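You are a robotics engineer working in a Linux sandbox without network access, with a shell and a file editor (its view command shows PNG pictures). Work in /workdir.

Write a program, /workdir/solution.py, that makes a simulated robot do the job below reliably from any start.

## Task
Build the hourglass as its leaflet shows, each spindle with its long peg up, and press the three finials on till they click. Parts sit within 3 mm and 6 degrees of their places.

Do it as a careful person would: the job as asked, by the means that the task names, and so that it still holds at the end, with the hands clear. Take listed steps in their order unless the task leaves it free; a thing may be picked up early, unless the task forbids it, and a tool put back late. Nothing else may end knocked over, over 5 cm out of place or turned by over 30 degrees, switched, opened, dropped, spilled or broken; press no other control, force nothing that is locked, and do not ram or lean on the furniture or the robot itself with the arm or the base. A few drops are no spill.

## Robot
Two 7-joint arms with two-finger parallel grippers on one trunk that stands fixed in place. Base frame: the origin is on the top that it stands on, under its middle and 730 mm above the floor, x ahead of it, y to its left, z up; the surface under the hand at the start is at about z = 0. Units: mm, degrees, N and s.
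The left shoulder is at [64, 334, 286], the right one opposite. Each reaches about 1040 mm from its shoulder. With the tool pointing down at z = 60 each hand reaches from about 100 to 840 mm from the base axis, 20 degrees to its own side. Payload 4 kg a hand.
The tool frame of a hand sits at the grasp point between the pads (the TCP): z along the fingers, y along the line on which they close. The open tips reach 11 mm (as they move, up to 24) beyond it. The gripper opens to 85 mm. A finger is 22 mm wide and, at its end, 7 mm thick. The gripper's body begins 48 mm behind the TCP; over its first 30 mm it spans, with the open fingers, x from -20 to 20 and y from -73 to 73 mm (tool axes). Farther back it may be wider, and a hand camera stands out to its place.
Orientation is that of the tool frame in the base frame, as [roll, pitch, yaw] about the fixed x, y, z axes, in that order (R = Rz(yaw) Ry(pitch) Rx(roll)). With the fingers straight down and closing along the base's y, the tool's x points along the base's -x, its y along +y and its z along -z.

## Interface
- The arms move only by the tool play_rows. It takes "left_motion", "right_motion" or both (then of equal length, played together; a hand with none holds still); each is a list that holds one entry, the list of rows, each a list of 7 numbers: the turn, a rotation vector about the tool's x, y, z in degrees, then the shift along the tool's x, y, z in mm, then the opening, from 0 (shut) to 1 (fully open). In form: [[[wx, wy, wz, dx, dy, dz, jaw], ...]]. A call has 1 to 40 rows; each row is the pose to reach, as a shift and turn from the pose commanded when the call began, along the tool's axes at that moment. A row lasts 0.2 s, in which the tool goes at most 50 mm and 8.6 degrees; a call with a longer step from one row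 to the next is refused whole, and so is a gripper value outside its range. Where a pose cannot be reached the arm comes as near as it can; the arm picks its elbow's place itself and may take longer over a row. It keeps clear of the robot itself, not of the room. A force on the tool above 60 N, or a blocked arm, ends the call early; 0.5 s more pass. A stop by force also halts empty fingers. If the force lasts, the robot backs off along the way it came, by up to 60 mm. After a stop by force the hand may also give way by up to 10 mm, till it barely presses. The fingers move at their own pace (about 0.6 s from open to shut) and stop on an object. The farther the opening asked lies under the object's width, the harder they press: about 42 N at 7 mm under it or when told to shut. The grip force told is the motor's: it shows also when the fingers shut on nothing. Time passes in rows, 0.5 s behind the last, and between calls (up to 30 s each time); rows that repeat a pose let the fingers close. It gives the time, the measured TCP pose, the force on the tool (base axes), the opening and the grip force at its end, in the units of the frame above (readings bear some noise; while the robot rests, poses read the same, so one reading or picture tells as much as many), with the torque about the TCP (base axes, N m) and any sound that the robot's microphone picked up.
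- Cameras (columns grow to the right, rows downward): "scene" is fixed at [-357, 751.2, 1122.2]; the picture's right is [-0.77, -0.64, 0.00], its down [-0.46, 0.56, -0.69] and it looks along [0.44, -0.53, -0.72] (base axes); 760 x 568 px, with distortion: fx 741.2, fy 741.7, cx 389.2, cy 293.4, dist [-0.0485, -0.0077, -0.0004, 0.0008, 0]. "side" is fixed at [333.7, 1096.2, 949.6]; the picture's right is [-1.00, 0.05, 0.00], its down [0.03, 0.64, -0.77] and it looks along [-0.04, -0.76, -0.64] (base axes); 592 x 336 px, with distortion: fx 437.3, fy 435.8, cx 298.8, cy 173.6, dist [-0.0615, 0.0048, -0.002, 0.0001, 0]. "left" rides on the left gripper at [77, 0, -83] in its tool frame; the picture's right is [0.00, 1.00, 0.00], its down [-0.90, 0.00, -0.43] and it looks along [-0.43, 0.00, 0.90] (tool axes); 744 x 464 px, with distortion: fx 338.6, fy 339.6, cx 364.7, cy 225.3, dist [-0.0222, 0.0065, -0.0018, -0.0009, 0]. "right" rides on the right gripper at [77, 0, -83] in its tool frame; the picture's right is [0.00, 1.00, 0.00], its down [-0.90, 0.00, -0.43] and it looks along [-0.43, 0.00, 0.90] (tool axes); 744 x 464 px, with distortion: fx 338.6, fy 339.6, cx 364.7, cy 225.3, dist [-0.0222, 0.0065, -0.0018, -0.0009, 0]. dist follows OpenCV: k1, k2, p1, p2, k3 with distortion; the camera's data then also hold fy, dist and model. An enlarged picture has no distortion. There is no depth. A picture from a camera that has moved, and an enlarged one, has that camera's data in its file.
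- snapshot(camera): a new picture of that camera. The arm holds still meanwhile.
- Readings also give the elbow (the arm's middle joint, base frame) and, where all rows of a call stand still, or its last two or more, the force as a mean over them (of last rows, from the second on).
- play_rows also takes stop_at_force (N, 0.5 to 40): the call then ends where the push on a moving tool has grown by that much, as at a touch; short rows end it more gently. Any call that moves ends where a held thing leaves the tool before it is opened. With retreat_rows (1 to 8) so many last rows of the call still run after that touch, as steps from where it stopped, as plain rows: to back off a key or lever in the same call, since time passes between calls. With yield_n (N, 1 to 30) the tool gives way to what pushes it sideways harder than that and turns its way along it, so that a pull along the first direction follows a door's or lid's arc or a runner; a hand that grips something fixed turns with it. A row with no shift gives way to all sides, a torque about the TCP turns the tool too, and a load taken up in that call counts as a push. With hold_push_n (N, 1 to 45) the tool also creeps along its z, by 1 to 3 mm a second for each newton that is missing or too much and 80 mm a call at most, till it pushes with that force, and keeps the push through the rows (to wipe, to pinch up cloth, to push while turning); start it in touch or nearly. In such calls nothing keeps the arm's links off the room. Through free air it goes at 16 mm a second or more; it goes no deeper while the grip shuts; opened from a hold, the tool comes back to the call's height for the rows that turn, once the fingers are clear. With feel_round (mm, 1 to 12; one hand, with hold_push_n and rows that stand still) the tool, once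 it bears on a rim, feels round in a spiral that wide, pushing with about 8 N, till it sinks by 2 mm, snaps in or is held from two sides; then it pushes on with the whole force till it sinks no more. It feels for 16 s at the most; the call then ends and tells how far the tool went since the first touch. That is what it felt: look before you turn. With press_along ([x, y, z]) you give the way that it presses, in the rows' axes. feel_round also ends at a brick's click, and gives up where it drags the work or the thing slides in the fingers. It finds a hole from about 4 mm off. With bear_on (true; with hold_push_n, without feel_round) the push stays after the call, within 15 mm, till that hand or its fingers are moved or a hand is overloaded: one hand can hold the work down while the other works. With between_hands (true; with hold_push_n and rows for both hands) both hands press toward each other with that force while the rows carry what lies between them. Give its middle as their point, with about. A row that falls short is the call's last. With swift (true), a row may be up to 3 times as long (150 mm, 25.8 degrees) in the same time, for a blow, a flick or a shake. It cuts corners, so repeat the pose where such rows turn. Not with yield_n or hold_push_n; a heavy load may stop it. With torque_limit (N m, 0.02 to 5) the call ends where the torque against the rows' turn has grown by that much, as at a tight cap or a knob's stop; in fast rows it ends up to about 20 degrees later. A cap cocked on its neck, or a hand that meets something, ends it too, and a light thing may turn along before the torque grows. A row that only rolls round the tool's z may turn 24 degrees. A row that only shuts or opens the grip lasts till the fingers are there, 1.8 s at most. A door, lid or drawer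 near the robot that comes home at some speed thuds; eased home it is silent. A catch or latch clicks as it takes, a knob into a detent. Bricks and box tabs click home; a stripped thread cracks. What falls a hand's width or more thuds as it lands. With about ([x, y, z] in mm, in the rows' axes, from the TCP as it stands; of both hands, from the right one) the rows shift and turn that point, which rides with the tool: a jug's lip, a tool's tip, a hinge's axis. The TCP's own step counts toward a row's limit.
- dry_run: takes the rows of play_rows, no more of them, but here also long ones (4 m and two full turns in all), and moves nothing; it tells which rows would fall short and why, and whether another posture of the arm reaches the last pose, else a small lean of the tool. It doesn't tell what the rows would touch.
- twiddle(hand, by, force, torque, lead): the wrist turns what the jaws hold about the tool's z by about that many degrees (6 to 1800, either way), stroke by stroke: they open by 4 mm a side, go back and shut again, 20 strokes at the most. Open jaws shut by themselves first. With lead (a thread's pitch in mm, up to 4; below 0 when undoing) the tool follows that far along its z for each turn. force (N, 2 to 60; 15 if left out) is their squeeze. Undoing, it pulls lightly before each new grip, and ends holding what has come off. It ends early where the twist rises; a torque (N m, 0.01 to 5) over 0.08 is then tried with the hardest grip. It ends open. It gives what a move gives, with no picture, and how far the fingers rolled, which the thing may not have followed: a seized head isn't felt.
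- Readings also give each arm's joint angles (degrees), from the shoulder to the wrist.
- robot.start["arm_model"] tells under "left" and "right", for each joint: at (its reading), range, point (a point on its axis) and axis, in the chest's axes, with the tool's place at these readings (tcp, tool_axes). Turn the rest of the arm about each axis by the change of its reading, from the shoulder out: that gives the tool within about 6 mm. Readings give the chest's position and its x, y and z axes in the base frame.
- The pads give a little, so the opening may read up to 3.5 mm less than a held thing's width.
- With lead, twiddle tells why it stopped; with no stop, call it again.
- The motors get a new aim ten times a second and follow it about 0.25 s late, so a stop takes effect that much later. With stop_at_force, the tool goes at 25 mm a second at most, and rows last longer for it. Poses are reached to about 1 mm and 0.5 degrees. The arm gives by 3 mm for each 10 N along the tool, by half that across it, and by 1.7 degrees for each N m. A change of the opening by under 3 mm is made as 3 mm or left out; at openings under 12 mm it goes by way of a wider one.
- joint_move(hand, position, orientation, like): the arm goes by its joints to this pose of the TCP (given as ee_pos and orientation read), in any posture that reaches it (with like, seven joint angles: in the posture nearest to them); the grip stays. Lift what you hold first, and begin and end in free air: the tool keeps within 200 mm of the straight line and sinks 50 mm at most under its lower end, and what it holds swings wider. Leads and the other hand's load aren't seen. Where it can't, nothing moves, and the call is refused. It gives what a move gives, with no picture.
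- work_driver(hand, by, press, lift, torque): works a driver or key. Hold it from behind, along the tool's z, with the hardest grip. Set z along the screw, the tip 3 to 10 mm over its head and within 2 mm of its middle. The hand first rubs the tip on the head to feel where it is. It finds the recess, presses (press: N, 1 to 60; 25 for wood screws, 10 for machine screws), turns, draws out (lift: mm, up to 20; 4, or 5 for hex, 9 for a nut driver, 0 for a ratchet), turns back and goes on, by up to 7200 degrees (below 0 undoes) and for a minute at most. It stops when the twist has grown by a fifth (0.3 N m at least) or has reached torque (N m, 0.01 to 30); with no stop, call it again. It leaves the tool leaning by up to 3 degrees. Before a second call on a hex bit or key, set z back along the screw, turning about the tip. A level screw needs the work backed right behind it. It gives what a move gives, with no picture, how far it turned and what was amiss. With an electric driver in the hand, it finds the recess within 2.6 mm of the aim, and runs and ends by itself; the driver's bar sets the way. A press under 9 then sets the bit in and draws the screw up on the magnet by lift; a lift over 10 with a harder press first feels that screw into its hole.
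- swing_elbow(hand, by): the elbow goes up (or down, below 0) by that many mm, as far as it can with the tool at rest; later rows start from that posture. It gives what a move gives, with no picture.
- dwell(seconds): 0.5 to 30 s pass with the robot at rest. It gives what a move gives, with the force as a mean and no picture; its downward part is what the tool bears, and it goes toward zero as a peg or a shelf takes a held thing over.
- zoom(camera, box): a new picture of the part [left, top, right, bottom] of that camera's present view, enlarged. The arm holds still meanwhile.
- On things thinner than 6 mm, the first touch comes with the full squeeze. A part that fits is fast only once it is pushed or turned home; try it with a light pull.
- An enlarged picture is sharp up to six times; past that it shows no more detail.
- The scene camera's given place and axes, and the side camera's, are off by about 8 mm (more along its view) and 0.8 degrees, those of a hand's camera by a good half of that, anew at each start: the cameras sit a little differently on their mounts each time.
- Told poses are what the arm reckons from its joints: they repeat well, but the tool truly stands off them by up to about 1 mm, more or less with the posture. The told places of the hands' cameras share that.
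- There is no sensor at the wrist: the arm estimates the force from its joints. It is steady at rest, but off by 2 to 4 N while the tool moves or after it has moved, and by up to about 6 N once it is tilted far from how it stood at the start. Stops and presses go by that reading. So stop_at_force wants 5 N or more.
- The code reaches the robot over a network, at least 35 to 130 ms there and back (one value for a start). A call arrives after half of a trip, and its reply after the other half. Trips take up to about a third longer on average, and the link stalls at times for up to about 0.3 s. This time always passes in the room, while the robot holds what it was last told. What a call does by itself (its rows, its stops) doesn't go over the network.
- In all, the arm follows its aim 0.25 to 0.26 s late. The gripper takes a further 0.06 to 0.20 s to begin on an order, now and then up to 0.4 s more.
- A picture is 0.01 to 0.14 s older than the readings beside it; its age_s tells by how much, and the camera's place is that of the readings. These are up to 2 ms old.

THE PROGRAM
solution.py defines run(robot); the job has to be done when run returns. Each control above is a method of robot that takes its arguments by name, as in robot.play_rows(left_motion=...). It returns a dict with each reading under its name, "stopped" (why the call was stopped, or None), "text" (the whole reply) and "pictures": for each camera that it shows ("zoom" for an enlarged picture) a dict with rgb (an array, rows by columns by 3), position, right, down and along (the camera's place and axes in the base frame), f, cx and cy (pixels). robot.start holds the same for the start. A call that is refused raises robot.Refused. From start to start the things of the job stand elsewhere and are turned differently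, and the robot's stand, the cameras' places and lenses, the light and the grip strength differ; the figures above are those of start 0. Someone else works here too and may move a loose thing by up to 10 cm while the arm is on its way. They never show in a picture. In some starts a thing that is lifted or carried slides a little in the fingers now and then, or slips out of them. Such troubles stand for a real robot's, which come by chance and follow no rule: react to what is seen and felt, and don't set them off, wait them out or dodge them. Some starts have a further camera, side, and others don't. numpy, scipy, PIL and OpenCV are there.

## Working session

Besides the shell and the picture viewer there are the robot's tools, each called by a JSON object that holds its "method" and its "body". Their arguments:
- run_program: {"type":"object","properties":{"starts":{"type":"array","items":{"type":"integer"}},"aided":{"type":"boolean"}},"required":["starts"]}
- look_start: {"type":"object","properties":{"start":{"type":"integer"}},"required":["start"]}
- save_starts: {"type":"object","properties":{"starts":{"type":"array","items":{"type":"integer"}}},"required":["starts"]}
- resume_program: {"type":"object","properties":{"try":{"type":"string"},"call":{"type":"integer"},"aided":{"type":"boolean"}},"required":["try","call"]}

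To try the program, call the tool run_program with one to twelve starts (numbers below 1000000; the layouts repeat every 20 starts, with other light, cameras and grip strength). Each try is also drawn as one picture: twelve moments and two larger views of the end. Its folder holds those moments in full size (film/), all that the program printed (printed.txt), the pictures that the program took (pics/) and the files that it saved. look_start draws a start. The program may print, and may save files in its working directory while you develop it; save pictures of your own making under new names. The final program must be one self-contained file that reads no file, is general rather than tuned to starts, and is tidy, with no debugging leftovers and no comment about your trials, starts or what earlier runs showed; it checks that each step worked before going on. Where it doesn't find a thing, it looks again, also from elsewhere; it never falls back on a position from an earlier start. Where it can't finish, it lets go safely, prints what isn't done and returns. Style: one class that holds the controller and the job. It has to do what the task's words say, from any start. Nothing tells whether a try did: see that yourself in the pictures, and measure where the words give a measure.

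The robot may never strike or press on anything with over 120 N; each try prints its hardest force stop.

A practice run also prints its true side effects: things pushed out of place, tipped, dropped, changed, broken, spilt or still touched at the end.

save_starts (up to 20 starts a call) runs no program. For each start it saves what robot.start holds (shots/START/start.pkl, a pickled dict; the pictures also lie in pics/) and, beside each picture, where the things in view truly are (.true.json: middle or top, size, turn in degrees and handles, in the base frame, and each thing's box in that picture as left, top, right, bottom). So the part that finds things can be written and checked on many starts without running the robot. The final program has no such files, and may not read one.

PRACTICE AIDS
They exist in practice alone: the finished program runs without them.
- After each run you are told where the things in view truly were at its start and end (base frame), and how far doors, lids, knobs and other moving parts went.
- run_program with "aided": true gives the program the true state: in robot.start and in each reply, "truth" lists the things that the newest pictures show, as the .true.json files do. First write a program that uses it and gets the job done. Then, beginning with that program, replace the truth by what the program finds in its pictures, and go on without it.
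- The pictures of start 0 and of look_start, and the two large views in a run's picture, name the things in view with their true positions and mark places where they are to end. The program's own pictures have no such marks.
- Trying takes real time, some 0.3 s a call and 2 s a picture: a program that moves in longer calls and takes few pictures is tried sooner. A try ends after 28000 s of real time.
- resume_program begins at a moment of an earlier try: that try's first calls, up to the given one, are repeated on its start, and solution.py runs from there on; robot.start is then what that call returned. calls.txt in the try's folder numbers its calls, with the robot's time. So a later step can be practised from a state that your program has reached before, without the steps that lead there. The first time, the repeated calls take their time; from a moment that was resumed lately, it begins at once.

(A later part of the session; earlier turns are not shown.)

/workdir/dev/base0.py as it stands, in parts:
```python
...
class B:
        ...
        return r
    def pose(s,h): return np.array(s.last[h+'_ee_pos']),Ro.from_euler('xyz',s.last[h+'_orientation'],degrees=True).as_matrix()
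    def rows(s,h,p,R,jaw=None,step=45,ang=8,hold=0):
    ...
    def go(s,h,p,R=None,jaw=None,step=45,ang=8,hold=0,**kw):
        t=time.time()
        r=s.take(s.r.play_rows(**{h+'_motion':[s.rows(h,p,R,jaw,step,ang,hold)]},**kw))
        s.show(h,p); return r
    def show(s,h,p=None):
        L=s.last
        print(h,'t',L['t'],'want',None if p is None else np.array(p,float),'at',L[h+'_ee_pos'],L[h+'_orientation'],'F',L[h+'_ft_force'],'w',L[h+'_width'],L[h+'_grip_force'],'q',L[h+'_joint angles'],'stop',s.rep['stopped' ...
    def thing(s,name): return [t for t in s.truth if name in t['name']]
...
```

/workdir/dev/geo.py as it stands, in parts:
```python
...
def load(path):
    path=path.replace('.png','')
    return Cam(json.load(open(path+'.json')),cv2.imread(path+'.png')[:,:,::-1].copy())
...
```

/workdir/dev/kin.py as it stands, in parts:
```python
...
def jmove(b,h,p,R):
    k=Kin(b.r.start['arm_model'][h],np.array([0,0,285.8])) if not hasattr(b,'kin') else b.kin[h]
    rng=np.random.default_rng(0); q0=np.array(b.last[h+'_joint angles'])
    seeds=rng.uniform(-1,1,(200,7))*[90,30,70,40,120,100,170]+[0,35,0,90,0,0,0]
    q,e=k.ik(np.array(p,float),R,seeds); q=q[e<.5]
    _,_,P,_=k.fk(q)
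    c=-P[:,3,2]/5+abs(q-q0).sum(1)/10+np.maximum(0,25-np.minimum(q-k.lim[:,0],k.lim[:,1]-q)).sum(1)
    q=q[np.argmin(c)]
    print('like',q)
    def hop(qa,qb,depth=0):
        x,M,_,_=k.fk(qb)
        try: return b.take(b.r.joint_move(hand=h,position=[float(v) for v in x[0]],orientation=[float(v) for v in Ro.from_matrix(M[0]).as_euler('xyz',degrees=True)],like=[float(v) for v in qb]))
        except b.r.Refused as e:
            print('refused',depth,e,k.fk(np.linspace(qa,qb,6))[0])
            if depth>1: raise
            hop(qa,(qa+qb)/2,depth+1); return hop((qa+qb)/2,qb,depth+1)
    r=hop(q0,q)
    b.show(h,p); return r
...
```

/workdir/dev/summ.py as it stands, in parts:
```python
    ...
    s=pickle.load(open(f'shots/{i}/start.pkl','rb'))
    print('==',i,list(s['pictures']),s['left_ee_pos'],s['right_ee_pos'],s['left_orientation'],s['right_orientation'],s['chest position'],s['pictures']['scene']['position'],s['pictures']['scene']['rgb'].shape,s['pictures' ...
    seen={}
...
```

View /workdir/v/a.png

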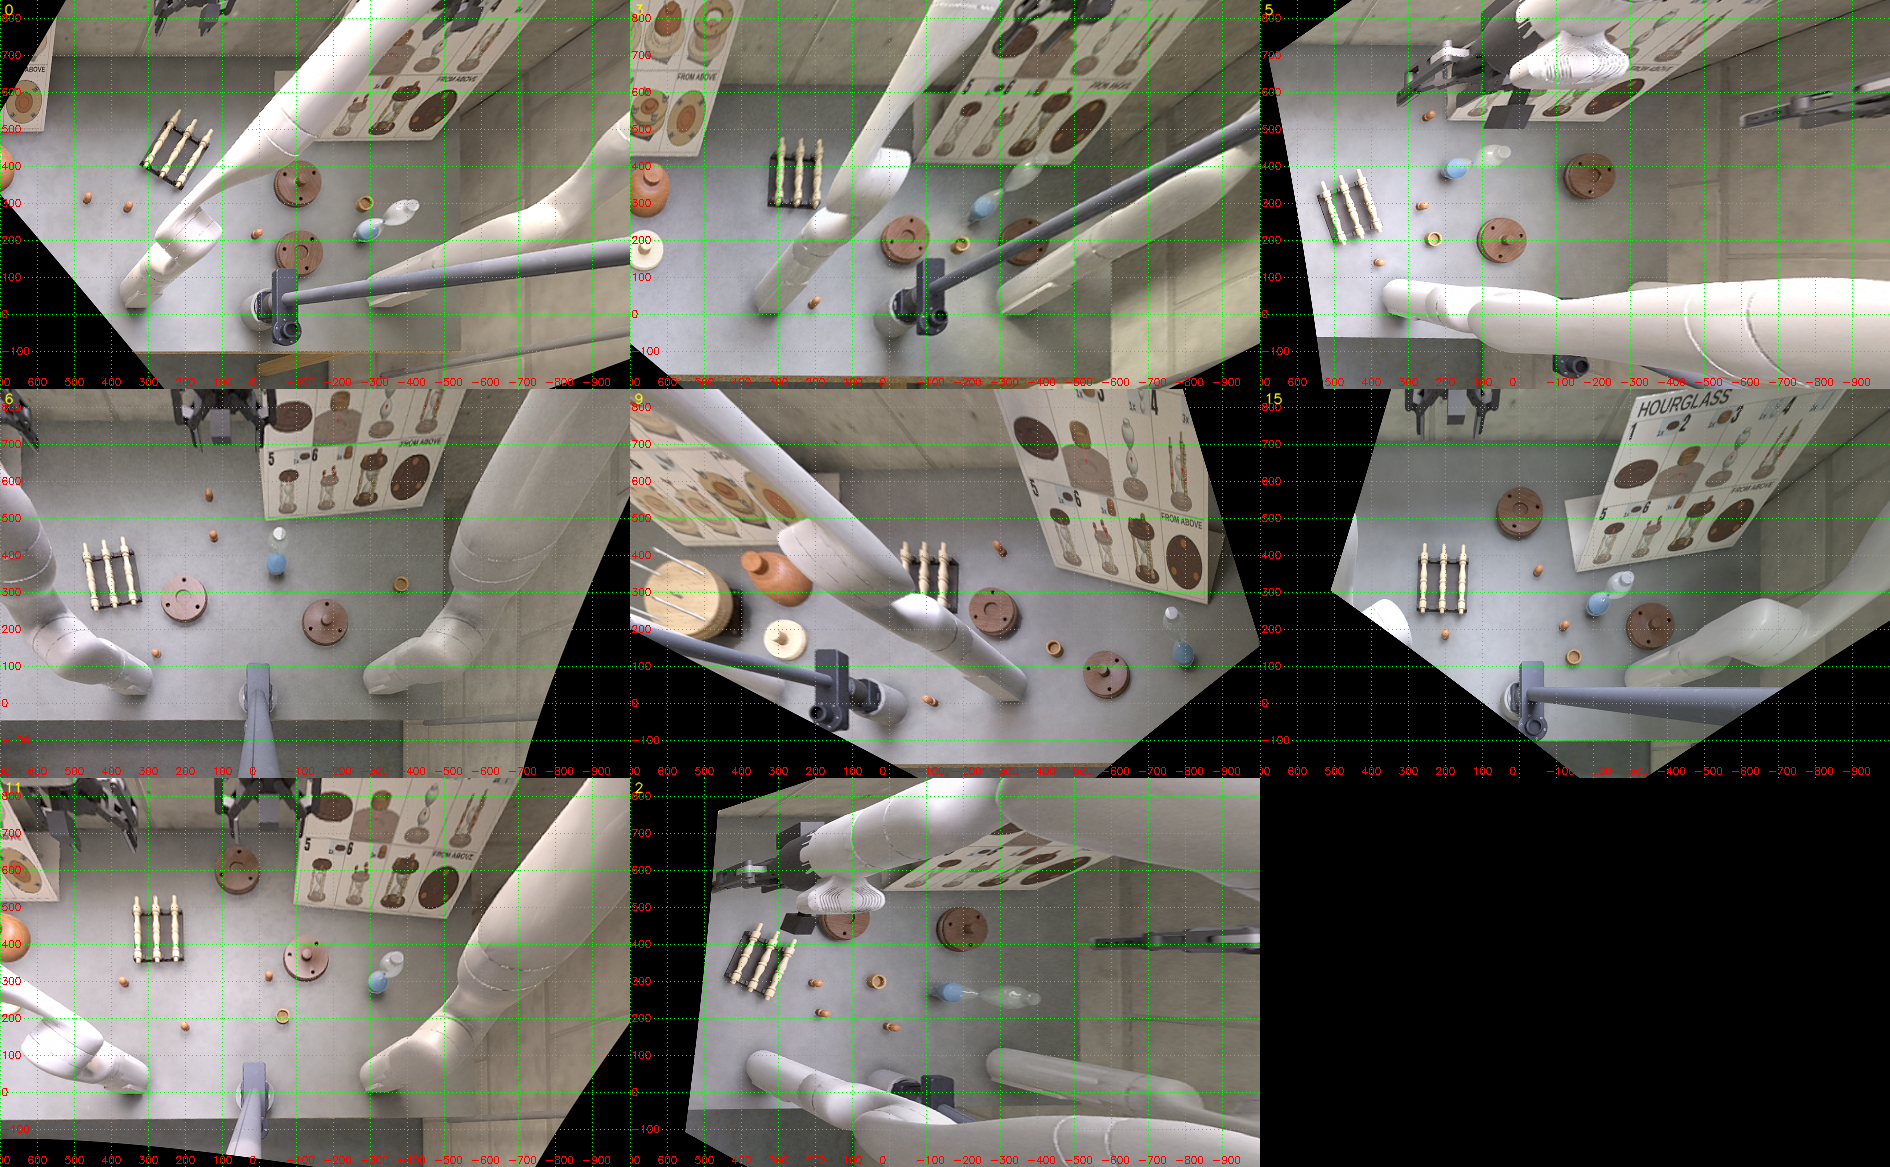

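```bash
cd /workdir; mkdir -p src; cat > src/10_head.py <<'E'
"""Builds the hourglass: cork seat, sand glass, three spindles, top and three finials on the foot.

Lengths are in mm and angles in degrees. A pose is a 4 x 4 matrix in the base frame. Every part is
a solid of revolution; its own z runs along its axis and points up in the finished hourglass.
"""
import itertools
from types import SimpleNamespace

import cv2
import numpy as np
from scipy.optimize import least_squares
from scipy.spatial.transform import Rotation

HANDS = ('left', 'right')
OTHER = {'left': 'right', 'right': 'left'}
UP = np.array([0.0, 0.0, 1.0])

# The parts. Each has its origin in the middle of its underside; a spindle has it in its middle bead.
HOLE_CIRCLE = 45.0
FOOT_FACE, RECESS_FLOOR, SEAT_FLOOR, TOP_FACE = 22.0, 17.0, 4.0, 14.0
SHOULDER, SHORT_TIP, LONG_TIP, CRADLE_HEIGHT = 71.0, -82.0, 95.0, 21.0
BULK = {  # cylinders that enclose a part: radius, from, to
    'foot': [(61, 0, 22)],
    'seat': [(18.5, 0, 14)],
    'glass': [(26.5, 10, 130), (14, 0, 144)],
    'spindle': [(9, -71, 71), (5, -82, 95)],
    'top': [(61, 0, 14), (14, 14, 32)],
    'finial': [(10.5, 0, 25)],
}
GRIP = {  # width between the pads, height of the finger tips on the part
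    'seat': (37.0, 6.5), 'glass': (28.0, 135.0), 'spindle': (18.0, 51.0), 'top': (27.5, 16.5), 'finial': (21.0, 2.0),
}

# The hand in its tool frame, without the fingers, as balls: x, y, z, radius.
HAND_BALLS = [(0, 0, -275, 50), (0, 0, -235, 44), (0, 0, -195, 42), (0, 0, -160, 42), (0, 0, -125, 43),
              (0, 18, -76, 29), (0, -18, -76, 29), (58, 30, -155, 28), (58, 0, -155, 28), (58, -30, -155, 28),
              (80, 0, -99, 24), (-44, 0, -101, 26)]
JAW_SPAN = 85.0


class Setback(Exception):
    """A step did not work out."""


# ---------------------------------------------------------------------------------------- geometry

def turn(vector):
    """Rotation matrix, or matrices, of rotation vectors in degrees."""
    return Rotation.from_rotvec(vector, degrees=True).as_matrix()


def pose_of(place=(0, 0, 0), rotation=np.eye(3)):
    pose = np.eye(4)
    pose[:3, :3], pose[:3, 3] = rotation, place
    return pose


def spin(angle):
    """A turn about z, as a pose."""
    return pose_of(rotation=turn([0, 0, angle]))


def shifted(pose, by):
    return pose_of(pose[:3, 3] + by, pose[:3, :3])


def carry_over(pose, points):
    return np.asarray(points, float) @ pose[:3, :3].T + pose[:3, 3]


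def unit(vector):
    return vector / np.linalg.norm(vector, axis=-1, keepdims=True)


def axes_from(z, x):
    """The rotation with this z and with its x as near as may be to the given one."""
    z = unit(np.asarray(z, float))
    y = unit(np.cross(z, x))
    return np.c_[np.cross(y, z), y, z]


def angle_between(a, b):
    return np.degrees(np.arccos(np.clip(unit(a) @ unit(b), -1, 1)))


def gap_between(a, b):
    """Shift and turn from one pose to another, in the axes of the first."""
    step = np.linalg.inv(a) @ b
    return step[:3, 3], Rotation.from_matrix(step[:3, :3]).as_rotvec(degrees=True)


def yaw_of(pose):
    return np.degrees(np.arctan2(pose[1, 0], pose[0, 0]))


def cylinder(name, pose, radius, low, high):
    return name, pose @ pose_of([0, 0, (low + high) / 2]), (0, 0, (high - low) / 2, radius)


def block(name, low, high, pose=np.eye(4)):
    low, high = np.array(low, float), np.array(high, float)
    return name, pose @ pose_of((low + high) / 2), (*(high - low) / 2, 0)


def distance_to_solid(points, solid):
    """Signed distance of points from an upright cylinder or a block."""
    _, pose, size = solid
    over = np.abs((points - pose[:3, 3]) @ pose[:3, :3]) - size[:3]
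    x, y, z = over[..., 0], over[..., 1], over[..., 2]
    flat = np.hypot(np.maximum(x, 0), np.maximum(y, 0)) + np.minimum(np.maximum(x, y), 0) - size[3]
    return np.hypot(np.maximum(flat, 0), np.maximum(z, 0)) + np.minimum(np.maximum(flat, z), 0)


# -------------------------------------------------------------------------------------- kinematics

def arm_from_model(model, chest):
    """The arm stretched out: the steps from joint to joint, and which way each joint turns."""
    rotation, shift, points, axes = np.eye(3), np.zeros(3), [], []
    for point, axis, reading in zip(np.array(model['point']), unit(np.array(model['axis'])), model['at']):
        points.append(rotation @ point + shift)
        axes.append(rotation @ axis)
        back = turn(-reading * axis)
        shift, rotation = rotation @ (point - back @ point) + shift, rotation @ back
    points = np.array(points + [rotation @ model['tcp'] + shift]) + chest
    return SimpleNamespace(
        steps=np.diff(points, axis=0, prepend=0), signs=np.round(np.sum(axes, axis=1)), limits=np.array(model['range']),
        tool=np.round(rotation @ np.array(model['tool_axes']).T), shoulder=np.r_[points[0, :2], points[1, 2]],
        lengths=np.diff(points[1::2, 2]))


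def joint_turns(joint, angles):
    """The joints turn about z and y by turns."""
    i, k = ((0, 1), (2, 0))[joint % 2]
    rotations = np.tile(np.eye(3), (len(angles), 1, 1))
    rotations[:, i, i] = rotations[:, k, k] = np.cos(angles)
    rotations[:, k, i], rotations[:, i, k] = np.sin(angles), -np.sin(angles)
    return rotations


def forward(arm, postures):
    """Tool poses, joint places and joint axes of a stack of postures."""
    angles = np.radians(np.atleast_2d(postures)) * arm.signs
    rotation, place, places, axes = np.tile(np.eye(3), (len(angles), 1, 1)), 0, [], []
    for joint in range(7):
        place = place + rotation @ arm.steps[joint]
        places.append(place)
        axes.append(rotation[:, :, 2 - joint % 2] * arm.signs[joint])
        rotation = rotation @ joint_turns(joint, angles[:, joint])
    tools = np.tile(np.eye(4), (len(angles), 1, 1))
    tools[:, :3, :3], tools[:, :3, 3] = rotation @ arm.tool, place + rotation @ arm.steps[7]
    return tools, np.stack(places, 1), np.stack(axes, 1)


def follow(arm, postures, goals, rounds=5):
    """The nearest postures that put the tool at the goals, and whether they get there."""
    for _ in range(rounds):
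        tools, places, axes = forward(arm, postures)
        twist = Rotation.from_matrix(goals[:, :3, :3] @ tools[:, :3, :3].transpose(0, 2, 1)).as_rotvec()
        miss = np.c_[goals[:, :3, 3] - tools[:, :3, 3], 300 * twist]
        effect = np.concatenate([np.cross(axes, tools[:, None, :3, 3] - places), 300 * axes], 2)
        pull = np.linalg.solve(effect.transpose(0, 2, 1) @ effect + 25 * np.eye(6), miss[..., None])
        postures = postures + np.clip(np.degrees(effect @ pull)[..., 0], -20, 20)
    return postures, np.linalg.norm(miss, axis=1) < 1


def rough_postures(arm, goals, swings=np.arange(-80, 81, 20)):
    """Postures for each goal with the elbow swung round, and the index of the goal of each."""
    upper, fore, hand = arm.lengths
    reach = goals[:, :3, 3] - hand * goals[:, :3, 2] - arm.shoulder
    span = np.linalg.norm(reach, axis=1)
    within = np.flatnonzero((span > upper - fore + 1) & (span < upper + fore - 1))
    grid = np.meshgrid(within, np.radians(swings), [1, -1], [1, -1], indexing='ij')
    index, swing, lean, cock = (values.ravel() for values in grid)
    along, span = unit(reach[index]), span[index, None]
    side = unit(np.cross(UP, along) + 1e-9)
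    out = np.cross(along, side) * np.cos(swing)[:, None] + side * np.sin(swing)[:, None]
    ahead = (upper ** 2 - fore ** 2 + span ** 2) / (2 * span)
    elbow = along * ahead + out * np.sqrt(upper ** 2 - ahead ** 2)
    rotation, angles = np.tile(np.eye(3), (len(index), 1, 1)), []
    for link, sign in ((elbow, lean), (along * span - elbow, 1), (goals[index, :3, 2], cock)):
        x, y, z = np.einsum('nji,nj->in', rotation, unit(link))
        angles += [np.arctan2(sign * y, sign * x), sign * np.arccos(np.clip(z, -1, 1))]
        rotation = rotation @ joint_turns(0, angles[-2]) @ joint_turns(1, angles[-1])
    rest = rotation.transpose(0, 2, 1) @ goals[index, :3, :3] @ arm.tool.T
    angles.append(np.arctan2(rest[:, 1, 0], rest[:, 0, 0]))
    return np.degrees(np.stack(angles, 1)) * arm.signs, index


def joint_room(arm, postures):
    """How far each joint is from its nearer end."""
    return np.minimum(postures - arm.limits[:, 0], arm.limits[:, 1] - postures)


def awkwardness(arm, postures):
    """The cost of being near a joint's end, or near a stretched elbow or wrist."""
    ends = np.maximum([25, 15, 25, 12, 25, 15, 25] - joint_room(arm, postures), 0).sum(1)
    return 2 * ends + np.maximum(25 - np.abs(postures[:, 5]), 0) + 2 * np.maximum(25 - postures[:, 3], 0)


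def tip_reach(opening):
    """How far the finger tips stand beyond the TCP: they swing on 57 mm links."""
    return np.sqrt(57 ** 2 - (opening / 2 - 7) ** 2) - 32.8


def hand_balls(opening, load=None):
    """The hand as balls in the tool frame, and which of them are finger tips or the held part."""
    half, tip = opening / 2, tip_reach(opening)
    links = [(0, side * y, z, radius) for side in (1, -1) for y, z, radius in
             ((51 + half / 6, -75, 21), (half + 26, tip - 52, 19), (half + 9, tip - 44, 17))]
    tips = [(x, side * (half + 6.5), tip - back, 8) for side in (1, -1) for x in (5, -5) for back in (7, 18, 29)]
    if load is not None:
        tips += [(*carry_over(load.pose, ball[:3]), ball[3]) for ball in part_balls(load.kind)]
    balls = np.array(HAND_BALLS + links + tips, float)
    return balls, np.arange(len(balls)) >= len(balls) - len(tips)


def part_balls(kind):
    radius, low, high = BULK[kind][0]
    if kind == 'top':
        return [(*turn([0, 0, angle]) @ [47, 0, 7], 16) for angle in range(0, 360, 30)]
    low, high = (SHORT_TIP, LONG_TIP) if kind == 'spindle' else (low, high)
    count = int(np.ceil((high - low) / radius / 1.5))
    return [(0, 0, z, radius + 1) for z in np.linspace(low, high, 2 * count + 1)[1::2]]


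def grasp_on(kind, tilt):
    """The tool's pose on a part that it takes from its upper end, tilted about the closing line."""
    width, height = GRIP[kind]
    rotation = np.diag([1.0, -1, -1]) @ turn([0, tilt, 0])
    aside = -np.clip(tilt / 4, -5, 5)
    height += (11 - abs(aside)) * abs(np.sin(np.radians(tilt)))
    return pose_of([0, 0, height] - rotation @ [aside, 0, tip_reach(width)], rotation)

E
cat > src/30_motion.py <<'E'

class HourglassBuilder:
    """Finds the parts, moves the arms and puts the hourglass together."""

    def __init__(self, robot):
        self.robot = robot
        self.state = dict(robot.start)
        chest = np.array(self.state['chest position'])
        self.arms = {hand: arm_from_model(self.state['arm_model'][hand], chest) for hand in HANDS}
        self.aim = {hand: self.tool(hand) for hand in HANDS}
        self.jaw = dict.fromkeys(HANDS, JAW_SPAN)
        self.load = dict.fromkeys(HANDS)
        self.parts = []
        self.room = []
        self.random = np.random.default_rng(0)

    # ------------------------------------------------------------------------------------ readings

    def call(self, control, **arguments):
        reply = getattr(self.robot, control)(**arguments)
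        self.state.update(reply)
        return reply

    def tool(self, hand):
        rotation = Rotation.from_euler('xyz', self.state[hand + '_orientation'], degrees=True).as_matrix()
        return pose_of(self.state[hand + '_ee_pos'], rotation)

    def posture(self, hand):
        return np.array(self.state[hand + '_joint angles'])

    def force(self, hand):
        return np.array(self.state[hand + '_ft_force'])

    # ------------------------------------------------------------------------------ keeping clear

    def solids(self):
        """Everything that stands still, as cylinders and blocks."""
        held = [load.part for load in self.load.values() if load]
        pole = pose_of([10, 0, 85], turn([0, -14, 0]))
        solids = [block('table', [-400, -2000, -100], [1500, 2000, 0]),
                  cylinder('stand', np.eye(4), 50, 0, 70), block('stand', [-105, -28, 55], [86, 28, 102]),
                  cylinder('stand', pole, 26, 0, 650), cylinder('stand', pole, 110, 650, 950)]
        for part in self.parts:
            if not any(part is other for other in held):
                solids += [cylinder(part.name, part.pose, *bulk) for bulk in BULK[part.kind]]
        return solids + self.room

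    def balls(self, hand, postures, opening, load):
        """The moving part of an arm as balls: centres, radii, which are tips, and how many are of the links."""
        tools, places, _ = forward(self.arms[hand], postures)
        shoulder, elbow, wrist = places[:, 1, None], places[:, 3, None], places[:, 5, None]
        links = np.concatenate([shoulder + (elbow - shoulder) * np.linspace(0.3, 1, 6)[:, None],
                                elbow + (wrist - elbow) * np.linspace(0.2, 1, 5)[:, None]], 1)
        local, tips = hand_balls(opening, load)
        centres = np.concatenate([links, local[:, :3] @ tools[:, :3, :3].transpose(0, 2, 1) + tools[:, None, :3, 3]], 1)
        radii = np.r_[50, 50, 50, 52, 56, 58, 54, 48, 44, 48, 52, local[:, 3]]
        return centres, radii, np.r_[np.zeros(links.shape[1], bool), tips]

    def arm_now(self, hand):
        centres, radii, _ = self.balls(hand, self.posture(hand), self.jaw[hand], self.load[hand])
        return centres[0], radii

    def clearance(self, hand, postures, opening, load, touch=(), other=None):
        """The least gap for each posture. Tips may touch the things named; other: balls of the other arm."""
        centres, radii, tips = self.balls(hand, postures, opening, load)
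        least = np.full(len(centres), 200.0)
        for solid in self.solids():
            if not (load and load.part and solid[0] == load.part.name):
                gaps = distance_to_solid(centres, solid) - radii
                least = np.minimum(least, gaps[:, ~tips if solid[0] in touch else slice(None)].min(1))
        for owner, arm in self.arms.items():
            first = 8 if owner == hand else 0
            base = pose_of(arm.shoulder)
            for solid in (cylinder('base', base, 50, -286, -70), cylinder('base', base, 64, -70, 50)):
                least = np.minimum(least, (distance_to_solid(centres[:, first:], solid) - radii[first:]).min(1))
        own = np.linalg.norm(centres[:, 12:, None] - centres[:, None, :3], axis=3) - radii[12:, None] - radii[:3]
        least = np.minimum(least, own.min((1, 2)))
        if other is not None:
            least = np.minimum(least, gaps_to_balls(centres, radii, *other))
        return least

    # ------------------------------------------------------------------------------------ planning

    def plan(self, hand, strokes, opening, load=None, touch=(), costs=0.0, other=None, least=4.0):
        """Chooses among strokes, each a list of tool poses, and finds the postures for it.

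        Returns None if no stroke is both within reach and clear.
        """
        arm, strokes = self.arms[hand], np.array(strokes)
        postures, index = rough_postures(arm, strokes[:, -1])
        keep = joint_room(arm, postures).min(1) > -5
        postures, index = postures[keep], index[keep]
        track, cost = np.zeros((len(index), 0, 7)), (costs + np.zeros(len(strokes)))[index]
        for step in reversed(range(strokes.shape[1])):
            if not len(index):
                return None
            postures, arrived = follow(arm, postures, strokes[index, step])
            track = np.concatenate([postures[:, None], track], 1)
            keep = arrived & (joint_room(arm, postures) > [8, 5, 8, 3, 8, 5, 8]).all(1)
            postures, index, track, cost = postures[keep], index[keep], track[keep], cost[keep]
        if not len(index):
            return None
        cost = cost + np.max([awkwardness(arm, track[:, step]) for step in range(track.shape[1])], 0)
        cost += np.abs(track[:, 0] - self.posture(hand)) @ [0.12, 0.12, 0.12, 0.05, 0.08, 0.08, 0.04]
        cost += np.maximum(620 - forward(arm, track[:, -1])[1][:, 3, 2], 0) / 8
        best = None
        for batch in np.array_split(np.argsort(cost), 1 + len(cost) // 150):
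            if best and best.cost < cost[batch[0]]:
                break
            gaps = self.clearance(hand, track[batch].reshape(-1, 7), opening, load, touch, other).reshape(len(batch), -1)
            total = cost[batch] + 2.5 * np.maximum(30 - gaps.min(1), 0) + 2 * np.maximum(30 - gaps[:, 0], 0)
            total[(gaps.min(1) < least) | (gaps[:, 0] < least + 6)] = np.inf
            pick = np.argmin(total)
            if total[pick] < (best.cost if best else np.inf):
                chosen = batch[pick]
                best = SimpleNamespace(hand=hand, cost=total[pick], index=index[chosen], poses=strokes[index[chosen]],
                                       track=track[chosen], opening=opening, load=load)
        return best

    def route(self, hand, goal):
        """Postures that lead to the goal along clear straight lines in joint space, or None."""
        arm, start, other = self.arms[hand], self.posture(hand), self.arm_now(OTHER[hand])

        def gaps(postures):
            return self.clearance(hand, postures, self.jaw[hand], self.load[hand], other=other)

        ends = np.array([start, goal])
        at_ends = gaps(ends)

        def clear(a, b):
            line = np.linspace(a, b, 2 + int(np.abs(b - a) @ [1, 1, 0.8, 0.8, 0.5, 0.5, 0.2] / 3))
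            wanted = np.minimum(25, (at_ends - 3 + np.abs(line[:, None] - ends).max(2) / 2).min(1))
            return all((gaps(line[some]) >= wanted[some]).all() for some in (slice(None, None, 6), slice(None)))

        def length(*way):
            return np.linalg.norm(np.diff([start, *way, goal], axis=0) * [1, 1, 1, 1, 0.7, 0.7, 0.3], axis=1).sum()

        if clear(start, goal):
            return [goal]
        leaving, arriving = [], []
        for spread in (8, 15, 25, 40, 60):
            vias = start + (goal - start) * self.random.uniform(0, 1, (120, 1)) + self.random.normal(0, spread, (120, 7))
            vias = vias[joint_room(arm, vias).min(1) > 6]
            for via in sorted(vias[gaps(vias) > 35], key=length)[:30] if len(vias) else []:
                leaves, arrives = clear(start, via), clear(via, goal)
                if leaves and arrives:
                    return [via, goal]
                leaving += [via] * leaves
                arriving += [via] * arrives
            for first, second in sorted(itertools.product(leaving, arriving), key=lambda way: length(*way))[:25]:
                if clear(first, second):
                    return [first, second, goal]
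        return None

    # -------------------------------------------------------------------------------------- moving

    def hop(self, hand, goal, depth=0):
        """A straight move in joint space, in pieces so short that the tool hardly leaves its chord."""
        start = self.posture(hand)
        tools = forward(self.arms[hand], np.linspace(start, goal, 11))[0]
        places = tools[:, :3, 3]
        bulge = np.linalg.norm(places - np.linspace(places[0], places[-1], 11), axis=1).max()
        if depth > 3 or (bulge < 90 and places[:, 2].min() > places[[0, -1], 2].min() - 30):
            angles = Rotation.from_matrix(tools[-1, :3, :3]).as_euler('xyz', degrees=True)
            try:
                reply = self.call('joint_move', hand=hand, position=places[-1].tolist(), orientation=angles.tolist(),
                                  like=goal.tolist())
                return self.after_move(hand, tools[-1], reply)
            except self.robot.Refused:
                if depth > 2:
                    raise Setback(f'the {hand} arm refuses its way') from None
        self.hop(hand, (start + goal) / 2, depth + 1)
        return self.hop(hand, goal, depth + 1)

    def after_move(self, hand, goal, reply):
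        self.aim[hand] = self.tool(hand) if reply['stopped'] else goal
        if reply['stopped']:
            raise Setback(f'the {hand} arm was stopped: {reply["stopped"]}')

    def make_room(self, hand, plan):
        """Takes the other arm out of the way of a planned stroke."""
        centres, radii, _ = self.balls(hand, plan.track, plan.opening, plan.load)
        needed = centres.reshape(-1, 3), np.tile(radii, len(centres))
        here, sizes = self.arm_now(OTHER[hand])
        if gaps_to_balls(here[None], sizes, *needed)[0] < 45:
            self.park(OTHER[hand], needed)

    def park(self, hand, keep_off=None):
        """Raises an arm to a resting place on its own side."""
        side = np.sign(self.arms[hand].shoulder[1])
        spots = list(itertools.product((200, 320, 440), side * np.array([130, 280, 430, 580]), (400, 520, 640)))
        poses = [[pose_of(spot, axes_from(-UP, x))] for spot in spots for x in ([1, 0, 0], [0, 1, 0], [0, -1, 0])]
        costs = np.repeat([abs(abs(y) - 430) / 10 for _, y, _ in spots], 3)
        other = self.arm_now(OTHER[hand])
        if keep_off is not None:
            other = np.r_[other[0], keep_off[0]], np.r_[other[1], keep_off[1] + 25]
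        plan = self.plan(hand, poses, self.jaw[hand], self.load[hand], costs=costs, other=other, least=10)
        way = plan and self.route(hand, plan.track[0])
        if not way:
            raise Setback(f'no resting place for the {hand} arm')
        for posture in way:
            self.hop(hand, posture)

    def travel(self, plan, make_room=True):
        """Brings an arm to the start of a planned stroke."""
        hand = plan.hand
        if make_room:
            self.make_room(hand, plan)
        way = self.route(hand, plan.track[0])
        if not way and make_room:
            sweep = np.linspace(self.posture(hand), plan.track[0], 6)
            self.make_room(hand, SimpleNamespace(track=np.r_[sweep, plan.track], opening=plan.opening, load=plan.load))
            way = self.route(hand, plan.track[0])
        if not way:
            raise Setback(f'no clear way for the {hand} arm')
        for posture in way:
            self.hop(hand, posture)

    def slide(self, hand, goal=None, pace=30.0, opening=None, wait=0, **options):
        """Moves the tool along a straight line, by pace mm a row, and sets the fingers."""
        goal = self.aim[hand] if goal is None else goal
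        if opening is not None:
            self.jaw[hand] = opening
        shift, twist = gap_between(self.aim[hand], goal)
        count = int(np.clip(np.ceil(max(np.linalg.norm(shift) / pace, np.linalg.norm(twist) / 6)), 1, 40 - wait))
        shares = np.minimum(np.arange(1, count + wait + 1) / count, 1)
        rows = [[*(twist * share).tolist(), *(shift * share).tolist(), self.jaw[hand] / JAW_SPAN] for share in shares]
        reply = self.call('play_rows', **{hand + '_motion': [rows]}, **options)
        arrived = not reply['stopped'] and np.linalg.norm(self.tool(hand)[:3, 3] - goal[:3, 3]) < 2.5
        self.aim[hand] = goal if arrived else self.tool(hand)
        return reply

E
cat >> src/10_head.py <<'E'

def gaps_to_balls(centres, radii, others, other_radii):
    """The least gap between each set of balls and some further balls."""
    squares = (centres ** 2).sum(2)[..., None] + (others ** 2).sum(1) - 2 * centres @ others.T
    return (np.sqrt(np.maximum(squares, 0)) - radii[:, None] - other_radii).min((1, 2))

E
cat > dev/t_kin.py <<'E'
import pickle,time,sys
exec(open('src/10_head.py').read()+open('src/30_motion.py').read())
np.set_printoptions(precision=2,suppress=True,linewidth=170)
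s=pickle.load(open('shots/13/start.pkl','rb'))
b=HourglassBuilder(SimpleNamespace(start=s))
for h in HANDS:
    a=b.arms[h]; print(a.signs,a.lengths,a.shoulder, gap_between(forward(a,b.posture(h))[0][0],b.tool(h)))
    q,i=rough_postures(a,b.tool(h)[None]); print(np.abs(forward(a,q)[0]-b.tool(h)).max(0)[:3])
    print(b.clearance(h,b.posture(h),85,None,other=b.arm_now(OTHER[h])))
t=time.time()
st=[[shifted(pose_of([172,-230,0])@spin(y)@grasp_on('seat',tl),[0,0,z]) for z in(70,0)] for tl in(0,15,-15,30,-30) for y in range(0,360,15)]
for h in HANDS:
    p=b.plan(h,st,55,touch=('table',),costs=np.repeat([0,15,15,30,30],24)); print(p.cost,p.index,p.track,time.time()-t)
    print(b.route(h,p.track[0]),time.time()-t)
for tl in (0,20,-20):
    g=grasp_on('seat',tl); print(carry_over(g,[[11,0,23],[-11,0,23]]))
E
python3 dev/t_kin.py
```

```text
[-1.  1.  1.  1.  1.  1.  1.] [420.79 314.36 309.5 ] [ 60.  330.1 285.8] (array([ 0.31, -0.19,  0.51]), array([0.03, 0.04, 0.  ]))
[[ 0.    0.    0.   16.82]
 [ 0.    0.    0.   22.07]
 [ 0.    0.    0.   10.21]]
[200.]
[ 1.  1. -1.  1. -1.  1. -1.] [420.8  314.43 309.5 ] [  60.  -329.9  285.8] (array([-0.26, -0.08, -0.11]), array([ 0.01, -0.06, -0.01]))
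[[ 0.    0.    0.   16.96]
 [ 0.    0.    0.   24.44]
 [ 0.    0.    0.   10.  ]]
[200.]
33.13484117155133 7 [[ 55.12  56.65 -49.93  74.4   43.48  68.28 147.37]
 [ 55.99  61.97 -46.74  77.2   47.35  60.93 144.67]] 0.5099337100982666
[array([ 55.12,  56.65, -49.93,  74.4 ,  43.48,  68.28, 147.37])] 0.5232257843017578
50.419459228719944 85 [[ -0.48  32.6  -37.74 130.9   10.49  51.53 148.79]
 [  6.07  43.94 -29.5  133.11  17.82  37.97 144.45]] 0.6572268009185791
[array([ -0.48,  32.6 , -37.74, 130.9 ,  10.49,  51.53, 148.79])] 0.6712827682495117
[[ 11.     0.     6.53]
 [-11.     0.     6.53]]
[[15.03  0.   14.05]
 [-5.65  0.    6.53]]
[[  5.65   0.     6.53]
 [-15.03   0.    14.05]]
```

```bash
cd /workdir; cat > dev/job0.py <<'E'
ROUND=np.arange(0,360,15)
TILTS=(0,12,-12,24,-24,36,-36)
class Dev(HourglassBuilder):
    def call(self,control,**a):
        t=time.time()
        try: r=super().call(control,**a)
        except self.robot.Refused as e:
            print('   REFUSED',control,e); raise
        h=a.get('hand') or ('left' if 'left_motion' in a else 'right' if 'right_motion' in a else None)
        self.n=getattr(self,'n',0)+1
        if h:
            S=self.state; extra=[l for l in r['text'].split('\n') if not l.startswith(('t:','left_','right_','chest')) and 'joints allow' not in l]
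            print(f"  #{self.n} {control[:5]} {h[0]} t{S['t']}",S[h+'_ee_pos'],'F',S[h+'_ft_force'],'w',S[h+'_width'],'q',np.round(S[h+'_joint angles']).astype(int).tolist(),r['stopped'] or '',extra or '')
        return r
    def true(self,*names):
        for t in self.state['truth']:
            if any(n in t['name'] for n in names): print('      TRUE',t['name'],t['centre'],t['yaw'],t['tilt'],t['foot_top_z'])
    def from_truth(self):
        K={'hourglass foot':'foot','cork seat':'seat','sand glass':'glass','knobbed hourglass top':'top','turned spindle':'spindle','acorn finial':'finial'}
        xs=[];ys=[-390]
        for t in self.state['truth']:
            c=np.array(t['centre'],float)
            if t['name'] in K:
                k=K[t['name']]
                if k=='spindle':
                    ax=turn([0,0,t['yaw']])@[0,1,0]; p=pose_of(c-6.5*ax,axes_from(ax,UP))
                else: p=pose_of(c*[1,1,0])@spin(t['yaw']+90)
                self.parts.append(SimpleNamespace(kind=k,name=k+str(len(self.parts)),pose=p)); xs.append(c[0]+100); ys.append(c[1]-110)
            elif t['name']=='hourglass leaflet':
                p=pose_of(c*[1,1,0])@spin(t['yaw'])
                self.room+=[block('leaflet',[-212,0,-10],[212,60,310],p@pose_of([0,-96.5,0],turn([-30,0,0]))),block('leaflet',[-212,-40,0],[212,97,100],p)]
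                cs=carry_over(p,[[a,b,0] for a in(-210,210) for b in(-96,96)]); xs.append(cs[:,0].max()); ys.append(cs[:,1].min())
            elif 'cradle' in t['name']: self.room.append(block('cradle',[-67,-68,0],[67,68,17],pose_of(c*[1,1,0])@spin(t['yaw'])))
        self.room+=[block('wall',[max(xs),-2000,0],[2000,2000,2000]),block('wall',[-2000,-2000,0],[2000,min(ys),2000])]
        print('walls',max(xs),min(ys))
    def of(self,k): return [p for p in self.parts if p.kind==k]
    def scene(self,P,rad=110,cam='scene'):
        p=self.robot.start['pictures'][cam]; M=np.array([p['right'],p['down'],p['along']])
        v=M@(np.array(P)-p['position']); u=p['f']*v[0]/v[2]+p['cx']; w=p['f']*v[1]/v[2]+p['cy']; r=rad*p['f']/v[2]
        try: self.call('zoom',camera=cam,box=[int(u-r*1.33),int(w-r),int(u+r*1.33),int(w+r)])
        except Exception as e: pass
    def take_plan(self,hand,part,grasps,costs=0.):
        st=[[shifted(part.pose@g,UP*z) for z in(70,25,0)] for g in grasps]
        return self.plan(hand,st,GRIP[part.kind][0]+20,touch=('table',part.name,'cradle'),costs=costs)
    def put_plan(self,hand,part,held,target,spins,rise):
        st=[[shifted(target@spin(s)@np.linalg.inv(held),UP*z) for z in(rise,rise/2,0)] for s in spins]
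        load=SimpleNamespace(part=part,kind=part.kind,pose=held)
        return self.plan(hand,st,GRIP[part.kind][0]+12,load,touch=['table']+[p.name for p in self.built])
    def take(self,plan,part):
        h=plan.hand; self.travel(plan); self.slide(h,plan.poses[1],opening=plan.opening)
        self.slide(h,plan.poses[2],pace=8,wait=1); self.slide(h,opening=0,wait=3)
        self.jaw[h]=0
        self.load[h]=SimpleNamespace(part=part,kind=part.kind,pose=np.linalg.inv(self.tool(h))@part.pose)
        self.load[h].pose=np.linalg.inv(plan.poses[2])@part.pose
        self.slide(h,plan.poses[0],pace=20); self.call('snapshot',camera=h)
    def balls(self,hand,postures,opening,load):
        return super().balls(hand,postures,opening if opening>0 or load is None else GRIP[load.kind][0],load)
    def put(self,h,part,target,spins,rise,depth):
        plan=self.put_plan(h,part,self.load[h].pose,target,spins,rise); self.travel(plan)
        g=plan.poses[-1]
        self.slide(h,shifted(g,UP*(depth+4)),pace=15,wait=1); self.call('snapshot',camera=h)
        self.slide(h,shifted(g,UP*-3),pace=2,stop_at_force=10)
        print('   left to go',self.tool(h)[:3,3]-g[:3,3])
        if self.tool(h)[2,3]-g[2,3]>2:
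            self.scene(g[:3,3]-UP*50)
            along=(self.tool(h)[:3,:3].T@-UP).tolist()
            if part.kind=='finial': self.slide(h,wait=8,hold_push_n=45,press_along=along)
            else: self.slide(h,wait=2,hold_push_n=10,feel_round=3,press_along=along)
            print('   left to go',self.tool(h)[:3,3]-g[:3,3])
        self.slide(h,self.tool(h),opening=GRIP[part.kind][0]+12,wait=2)
        part.pose=g@self.load[h].pose; self.load[h]=None; self.built.append(part)
        self.slide(h,shifted(g,UP*(60)),pace=15)
        self.call('snapshot',camera=h); self.true({'seat':'cork','glass':'sand','top':'knobbed','spindle':'turned spindle'}.get(part.kind,part.kind),'foot')
    def fit(self,part,target,rise,depth):
        print('==',part.name)
        spins=[0,120,240] if part.kind=='top' else ROUND
        best=None
        for tilt in TILTS:
            if best and best[0]<2*abs(tilt)+40: break
            for h in HANDS:
                for off in (range(0,120,15) if part.kind=='top' else [0]):
                    g=spin(off)@grasp_on(part.kind,tilt)
                    a=self.take_plan(h,part,[spin(s)@g for s in spins])
                    b=a and self.put_plan(h,part,np.linalg.inv(g),target,spins,rise)
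                    if b and (not best or a.cost+b.cost+2*abs(tilt)<best[0]): best=(a.cost+b.cost+2*abs(tilt),a,tilt)
        print('  plan',best[0],best[1].hand,best[2])
        self.take(best[1],part); self.put(best[1].hand,part,target,spins,rise,depth)
    def spindle(self,part,target):
        print('==',part.name)
        gs=[pose_of([13.5+0.7,0,-7.5],axes_from([-1,0,0],[0,0,s])) for s in(1,-1)]
        self.take(self.take_plan('left',part,gs),part)
        for tilt in TILTS:
            g=grasp_on('spindle',tilt)
            if self.put_plan('right',part,np.linalg.inv(g),target,ROUND,45): break
        held=self.load['left'].pose; best=None
        for H in [(380,100,200),(380,0,220),(330,150,200)]:
            for ax in ([0,-1,1],[-.4,-1,1],[0,-1,1.7]):
                S=pose_of(H,axes_from(ax,UP))
                st=[[S@spin(s)@np.linalg.inv(held)@pose_of([0,0,-z]) for z in(0,)] for s in(-30,0,30)]
                a=self.plan('left',st,18,self.load['left'],least=20)
                if not a: continue
                S=a.poses[-1]@held
                c,r,tips=self.balls('left',a.track,18,None)
                st=[[shifted(S@spin(s)@g,S[:3,2]*z) for z in(70,0)] for s in(90,270)]
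                b=self.plan('right',st,40,other=(c[0],r),least=5)
                if b and (not best or a.cost+b.cost<best[0]): best=(a.cost+b.cost,a,b,H,ax)
        _,a,b,H,ax=best; print('  handover',best[0],H,ax,tilt)
        self.travel(a); self.travel(b,False); self.slide('right',opening=40,wait=1)
        self.call('snapshot',camera='right'); self.call('snapshot',camera='left')
        self.slide('right',b.poses[1],pace=12,wait=1); self.scene(H,130)
        self.slide('right',opening=0,wait=3); self.slide('left',opening=40,wait=2)
        self.load['right']=SimpleNamespace(part=part,kind='spindle',pose=np.linalg.inv(g)); self.load['left']=None
        self.slide('left',self.aim['left']@pose_of([0,0,-70]),pace=20); self.true('turned spindle')
        self.call('snapshot',camera='right'); self.call('snapshot',camera='left')
        self.put('right',part,target,ROUND,45,11)
    def job(self):
        self.from_truth(); foot=self.of('foot')[0]; self.built=[foot]; F=foot.pose
        self.fit(self.of('seat')[0],shifted(F,UP*17),60,5)
        self.fit(self.of('glass')[0],shifted(F,UP*21),50,10)
        for k,p in enumerate(self.of('spindle')): self.spindle(p,F@spin(120*k)@pose_of([45,0,22+71]))
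        self.scene(F[:3,3]+UP*100)
        self.fit(self.of('top')[0],shifted(F,UP*164),70,24)
        self.scene(F[:3,3]+UP*100)
        for k,p in enumerate(self.of('finial')): self.fit(p,F@spin(120*k)@pose_of([45,0,178]),60,11)
        self.scene(F[:3,3]+UP*100)
import time
np.set_printoptions(precision=2,suppress=True,linewidth=170)
def run(robot):
    t=time.time(); Dev(robot).job(); print('real',time.time()-t)
E
cat src/10_head.py src/30_motion.py dev/job0.py > solution.py
```

```text
(no output)
```

{"method": "run_program", "body": {"starts": [13], "aided": true}}

```text
start 13: the program crashed; ended at 47 s after 23 calls; force stops 0; side effects: none; picture: runs/007_start13/film.png
truly, at the start (base frame, mm): hourglass foot middle [354.0, -126.0, 11.0], turned -70.0 degrees; cork seat middle [172.0, -230.0, 7.0], turned -96.0 degrees; sand glass middle [200.0, -296.0, 72.0], turned -100.0 degrees; knobbed hourglass top middle [389.0, -450.0, 16.0], turned 15.0 degrees; turned spindle middle [484.0, 168.0, 21.0], turned -79.0 degrees; turned spindle middle [493.0, 119.0, 21.0], turned -79.0 degrees; turned spindle middle [502.0, 70.0, 21.0], turned -79.0 degrees; acorn finial middle [201.0, -98.0, 13.0], turned -30.0 degrees; acorn finial middle [248.0, 258.0, 13.0], turned 129.0 degrees; acorn finial middle [211.0, 58.0, 13.0], turned -35.0 degrees; hourglass leaflet middle [605.0, -286.0, 133.0], turned -94.0 degrees; spindle cradle middle [485.0, 118.0, 9.0], turned -79.0 degrees
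truly, at the end (base frame, mm): hourglass foot middle [354.0, -126.0, 11.0], turned -70.0 degrees; cork seat middle [354.0, -125.0, 24.0], turned -66.0 degrees; sand glass middle [355.0, -122.0, 95.0], turned 9.0 degrees; knobbed hourglass top middle [389.0, -450.0, 16.0], turned 15.0 degrees; turned spindle middle [484.0, 168.0, 21.0], turned -79.0 degrees; turned spindle middle [493.0, 119.0, 21.0], turned -79.0 degrees; turned spindle middle [502.0, 70.0, 21.0], turned -79.0 degrees; acorn finial middle [201.0, -98.0, 13.0], turned -30.0 degrees; acorn finial middle [248.0, 258.0, 13.0], turned 129.0 degrees; acorn finial middle [211.0, 58.0, 13.0], turned -35.0 degrees; hourglass leaflet middle [605.0, -286.0, 133.0], turned -94.0 degrees; spindle cradle middle [485.0, 118.0, 9.0], turned -79.0 degrees; turned bowl middle [435.0, 570.0, 28.0], turned -90.0 degrees; chuck leaflet middle [634.0, 640.0, 133.0], turned -90.0 degrees; centring plug middle [280.0, 575.0, 13.0], turned -90.0 degrees
018 right -12
  #15 joint r t30.6 [201.4, -294.8, 230.3] F [-0.1, -0.3, -0.6] w 85.1 q [-51, -15, -56, 129, -6, 70, 35]  
  #16 play_ r t31.6 [201.3, -294.8, 185.8] F [0.2, -1.1, 0.6] w 48.0 q [-55, -4, -70, 135, 1, 58, 20]  
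  #17 play_ r t33.1 [201.7, -295.3, 160.7] F [-0.8, -0.1, -0.1] w 48.3 q [-48, 9, -73, 138, 13, 52, 0]  
  #18 play_ r t34.7 [201.8, -295.3, 160.7] F [-0.8, -0.1, -0.1] w 27.2 q [-48, 8, -73, 138, 13, 52, 0]  
  #19 play_ r t36.4 [201.7, -294.5, 230.3] F [-0.3, -0.3, -0.3] w 27.2 q [-53, -16, -57, 129, -7, 70, 36]  
  #21 joint l t39.6 [547.3, 241.7, 245.1] F [1.3, 0.2, 0.3] w 49.6 q [11, 25, -19, 93, 35, 62, 102]  
  #22 joint l t42.1 [439.7, 430.0, 400.1] F [2.1, 2.5, -1.0] w 49.6 q [-17, 11, -3, 77, 0, 92, 104]  
  #23 joint r t47.4 [349.8, -128.5, 233.1] F [0.0, -1.4, 0.8] w 0.0 q [-80, -30, -97, 110, -22, 62, 128] stopped (right hand): the held thing left the tool; the commanded pose is now the measured one ['stopped (right hand): the held thing left the tool; the commanded pose is now the measured one']
Traceback (most recent call last):
  File "solution.py", line 600, in run
    t=time.time(); Dev(robot).job(); print('real',time.time()-t)
                   ~~~~~~~~~~~~~~^^
  File "solution.py", line 590, in job
    self.fit(self.of('glass')[0],shifted(F,UP*21),50,10)
    ~~~~~~~~^^^^^^^^^^^^^^^^^^^^^^^^^^^^^^^^^^^^^^^^^^^^
  File "solution.py", line 558, in fit
    self.take(best[1],part); self.put(best[1].hand,part,target,spins,rise,depth)
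                             ~~~~~~~~^^^^^^^^^^^^^^^^^^^^^^^^^^^^^^^^^^^^^^^^^^^
  File "solution.py", line 530, in put
    plan=self.put_plan(h,part,self.load[h].pose,target,spins,rise); self.travel(plan)
                                                                    ~~~~~~~~~~~^^^^^^
  File "solution.py", line 456, in travel
    self.hop(hand, posture)
    ~~~~~~~~^^^^^^^^^^^^^^^
  File "solution.py", line 407, in hop
    return self.after_move(hand, tools[-1], reply)
           ~~~~~~~~~~~~~~~^^^^^^^^^^^^^^^^^^^^^^^^
  File "solution.py", line 417, in after_move
    raise Setback(f'the {hand} arm was stopped: {reply["stopped"]}')
<run_path>.Setback: the right arm was stopped: stopped (right hand): the held thing left the tool; the commanded pose is now the measured one
```

```bash
cd /workdir; head -22 runs/007_start13/printed.txt | cut -c1-250; ls runs/007_start13/pics runs/007_start13/film | grep png | tr '\n' ' '
```

```text
walls 715.4150083112095 -560.0
== seat1
  plan 104.19237927619788 left -24
  #1 joint l t4.7 [448.7, 91.7, 247.7] F [-0.5, 1.7, -1.9] w 85.1 q [12, 24, -33, 91, 19, 66, 141]  
  #2 joint l t7.8 [169.5, -226.0, 102.0] F [0.1, -0.7, 0.9] w 85.1 q [59, 42, -36, 104, 66, 33, 108]  
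  #3 play_ l t8.9 [169.7, -225.4, 56.9] F [-0.3, 0.6, 0.7] w 57.3 q [63, 45, -30, 106, 75, 28, 98]  
  #4 play_ l t10.5 [170.1, -225.3, 31.8] F [-0.3, 0.3, 0.7] w 57.3 q [65, 48, -26, 106, 81, 25, 92]  
  #5 play_ l t12.2 [170.2, -225.3, 32.0] F [-0.4, 0.3, 0.8] w 38.1 q [65, 48, -26, 106, 81, 25, 92]  
  #6 play_ l t13.7 [170.2, -225.4, 101.7] F [-0.4, 0.3, 0.5] w 38.1 q [59, 42, -36, 104, 66, 33, 108]  
  #8 joint l t15.6 [350.7, -122.5, 108.8] F [0.7, 0.8, 0.2] w 38.1 q [38, 39, -36, 108, 68, 34, 100]  
  #9 play_ l t17.2 [350.1, -122.8, 58.3] F [0.1, 0.4, 0.2] w 38.1 q [42, 43, -29, 110, 79, 28, 87]  
  #11 play_ l t19.2 [349.8, -123.5, 48.8] F [-1.6, 1.0, 7.6] w 38.1 q [44, 44, -28, 111, 82, 28, 84]  
   left to go [-0.52 -0.58 -0.21]
  #12 play_ l t21.0 [349.7, -123.5, 48.8] F [0.0, -0.2, 1.7] w 49.6 q [43, 44, -28, 111, 82, 28, 85]  
  #13 play_ l t22.6 [350.8, -121.5, 106.3] F [-0.2, -0.3, 0.4] w 49.6 q [38, 38, -36, 109, 69, 32, 98]  
      TRUE hourglass foot [353.0, -126.0, 11.0] -70.0 0 [0.0, 22.0]
      TRUE cork seat [353.0, -126.0, 24.0] -70.0 0 [17.0, 31.0]
== glass2
  plan 72.77718398004018 right -12
  #15 joint r t30.6 [201.4, -294.8, 230.3] F [-0.1, -0.3, -0.6] w 85.1 q [-51, -15, -56, 129, -6, 70, 35]  
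  #16 play_ r t31.6 [201.3, -294.8, 185.8] F [0.2, -1.1, 0.6] w 48.0 q [-55, -4, -70, 135, 1, 58, 20]  
  #17 play_ r t33.1 [201.7, -295.3, 160.7] F [-0.8, -0.1, -0.1] w 48.3 q [-48, 9, -73, 138, 13, 52, 0]  
00_0s.png 01_8s.png 02_8s.png 03_14s.png 04_19s.png 05_31s.png 06_31s.png 07_36s.png 08_42s.png 09_47s.png 10_47s.png 11_47s.png 000_left.png 000_right.png 000_scene.png 000_side.png 009_left.png 012_left.png 017_left.png 025_right.png 
```

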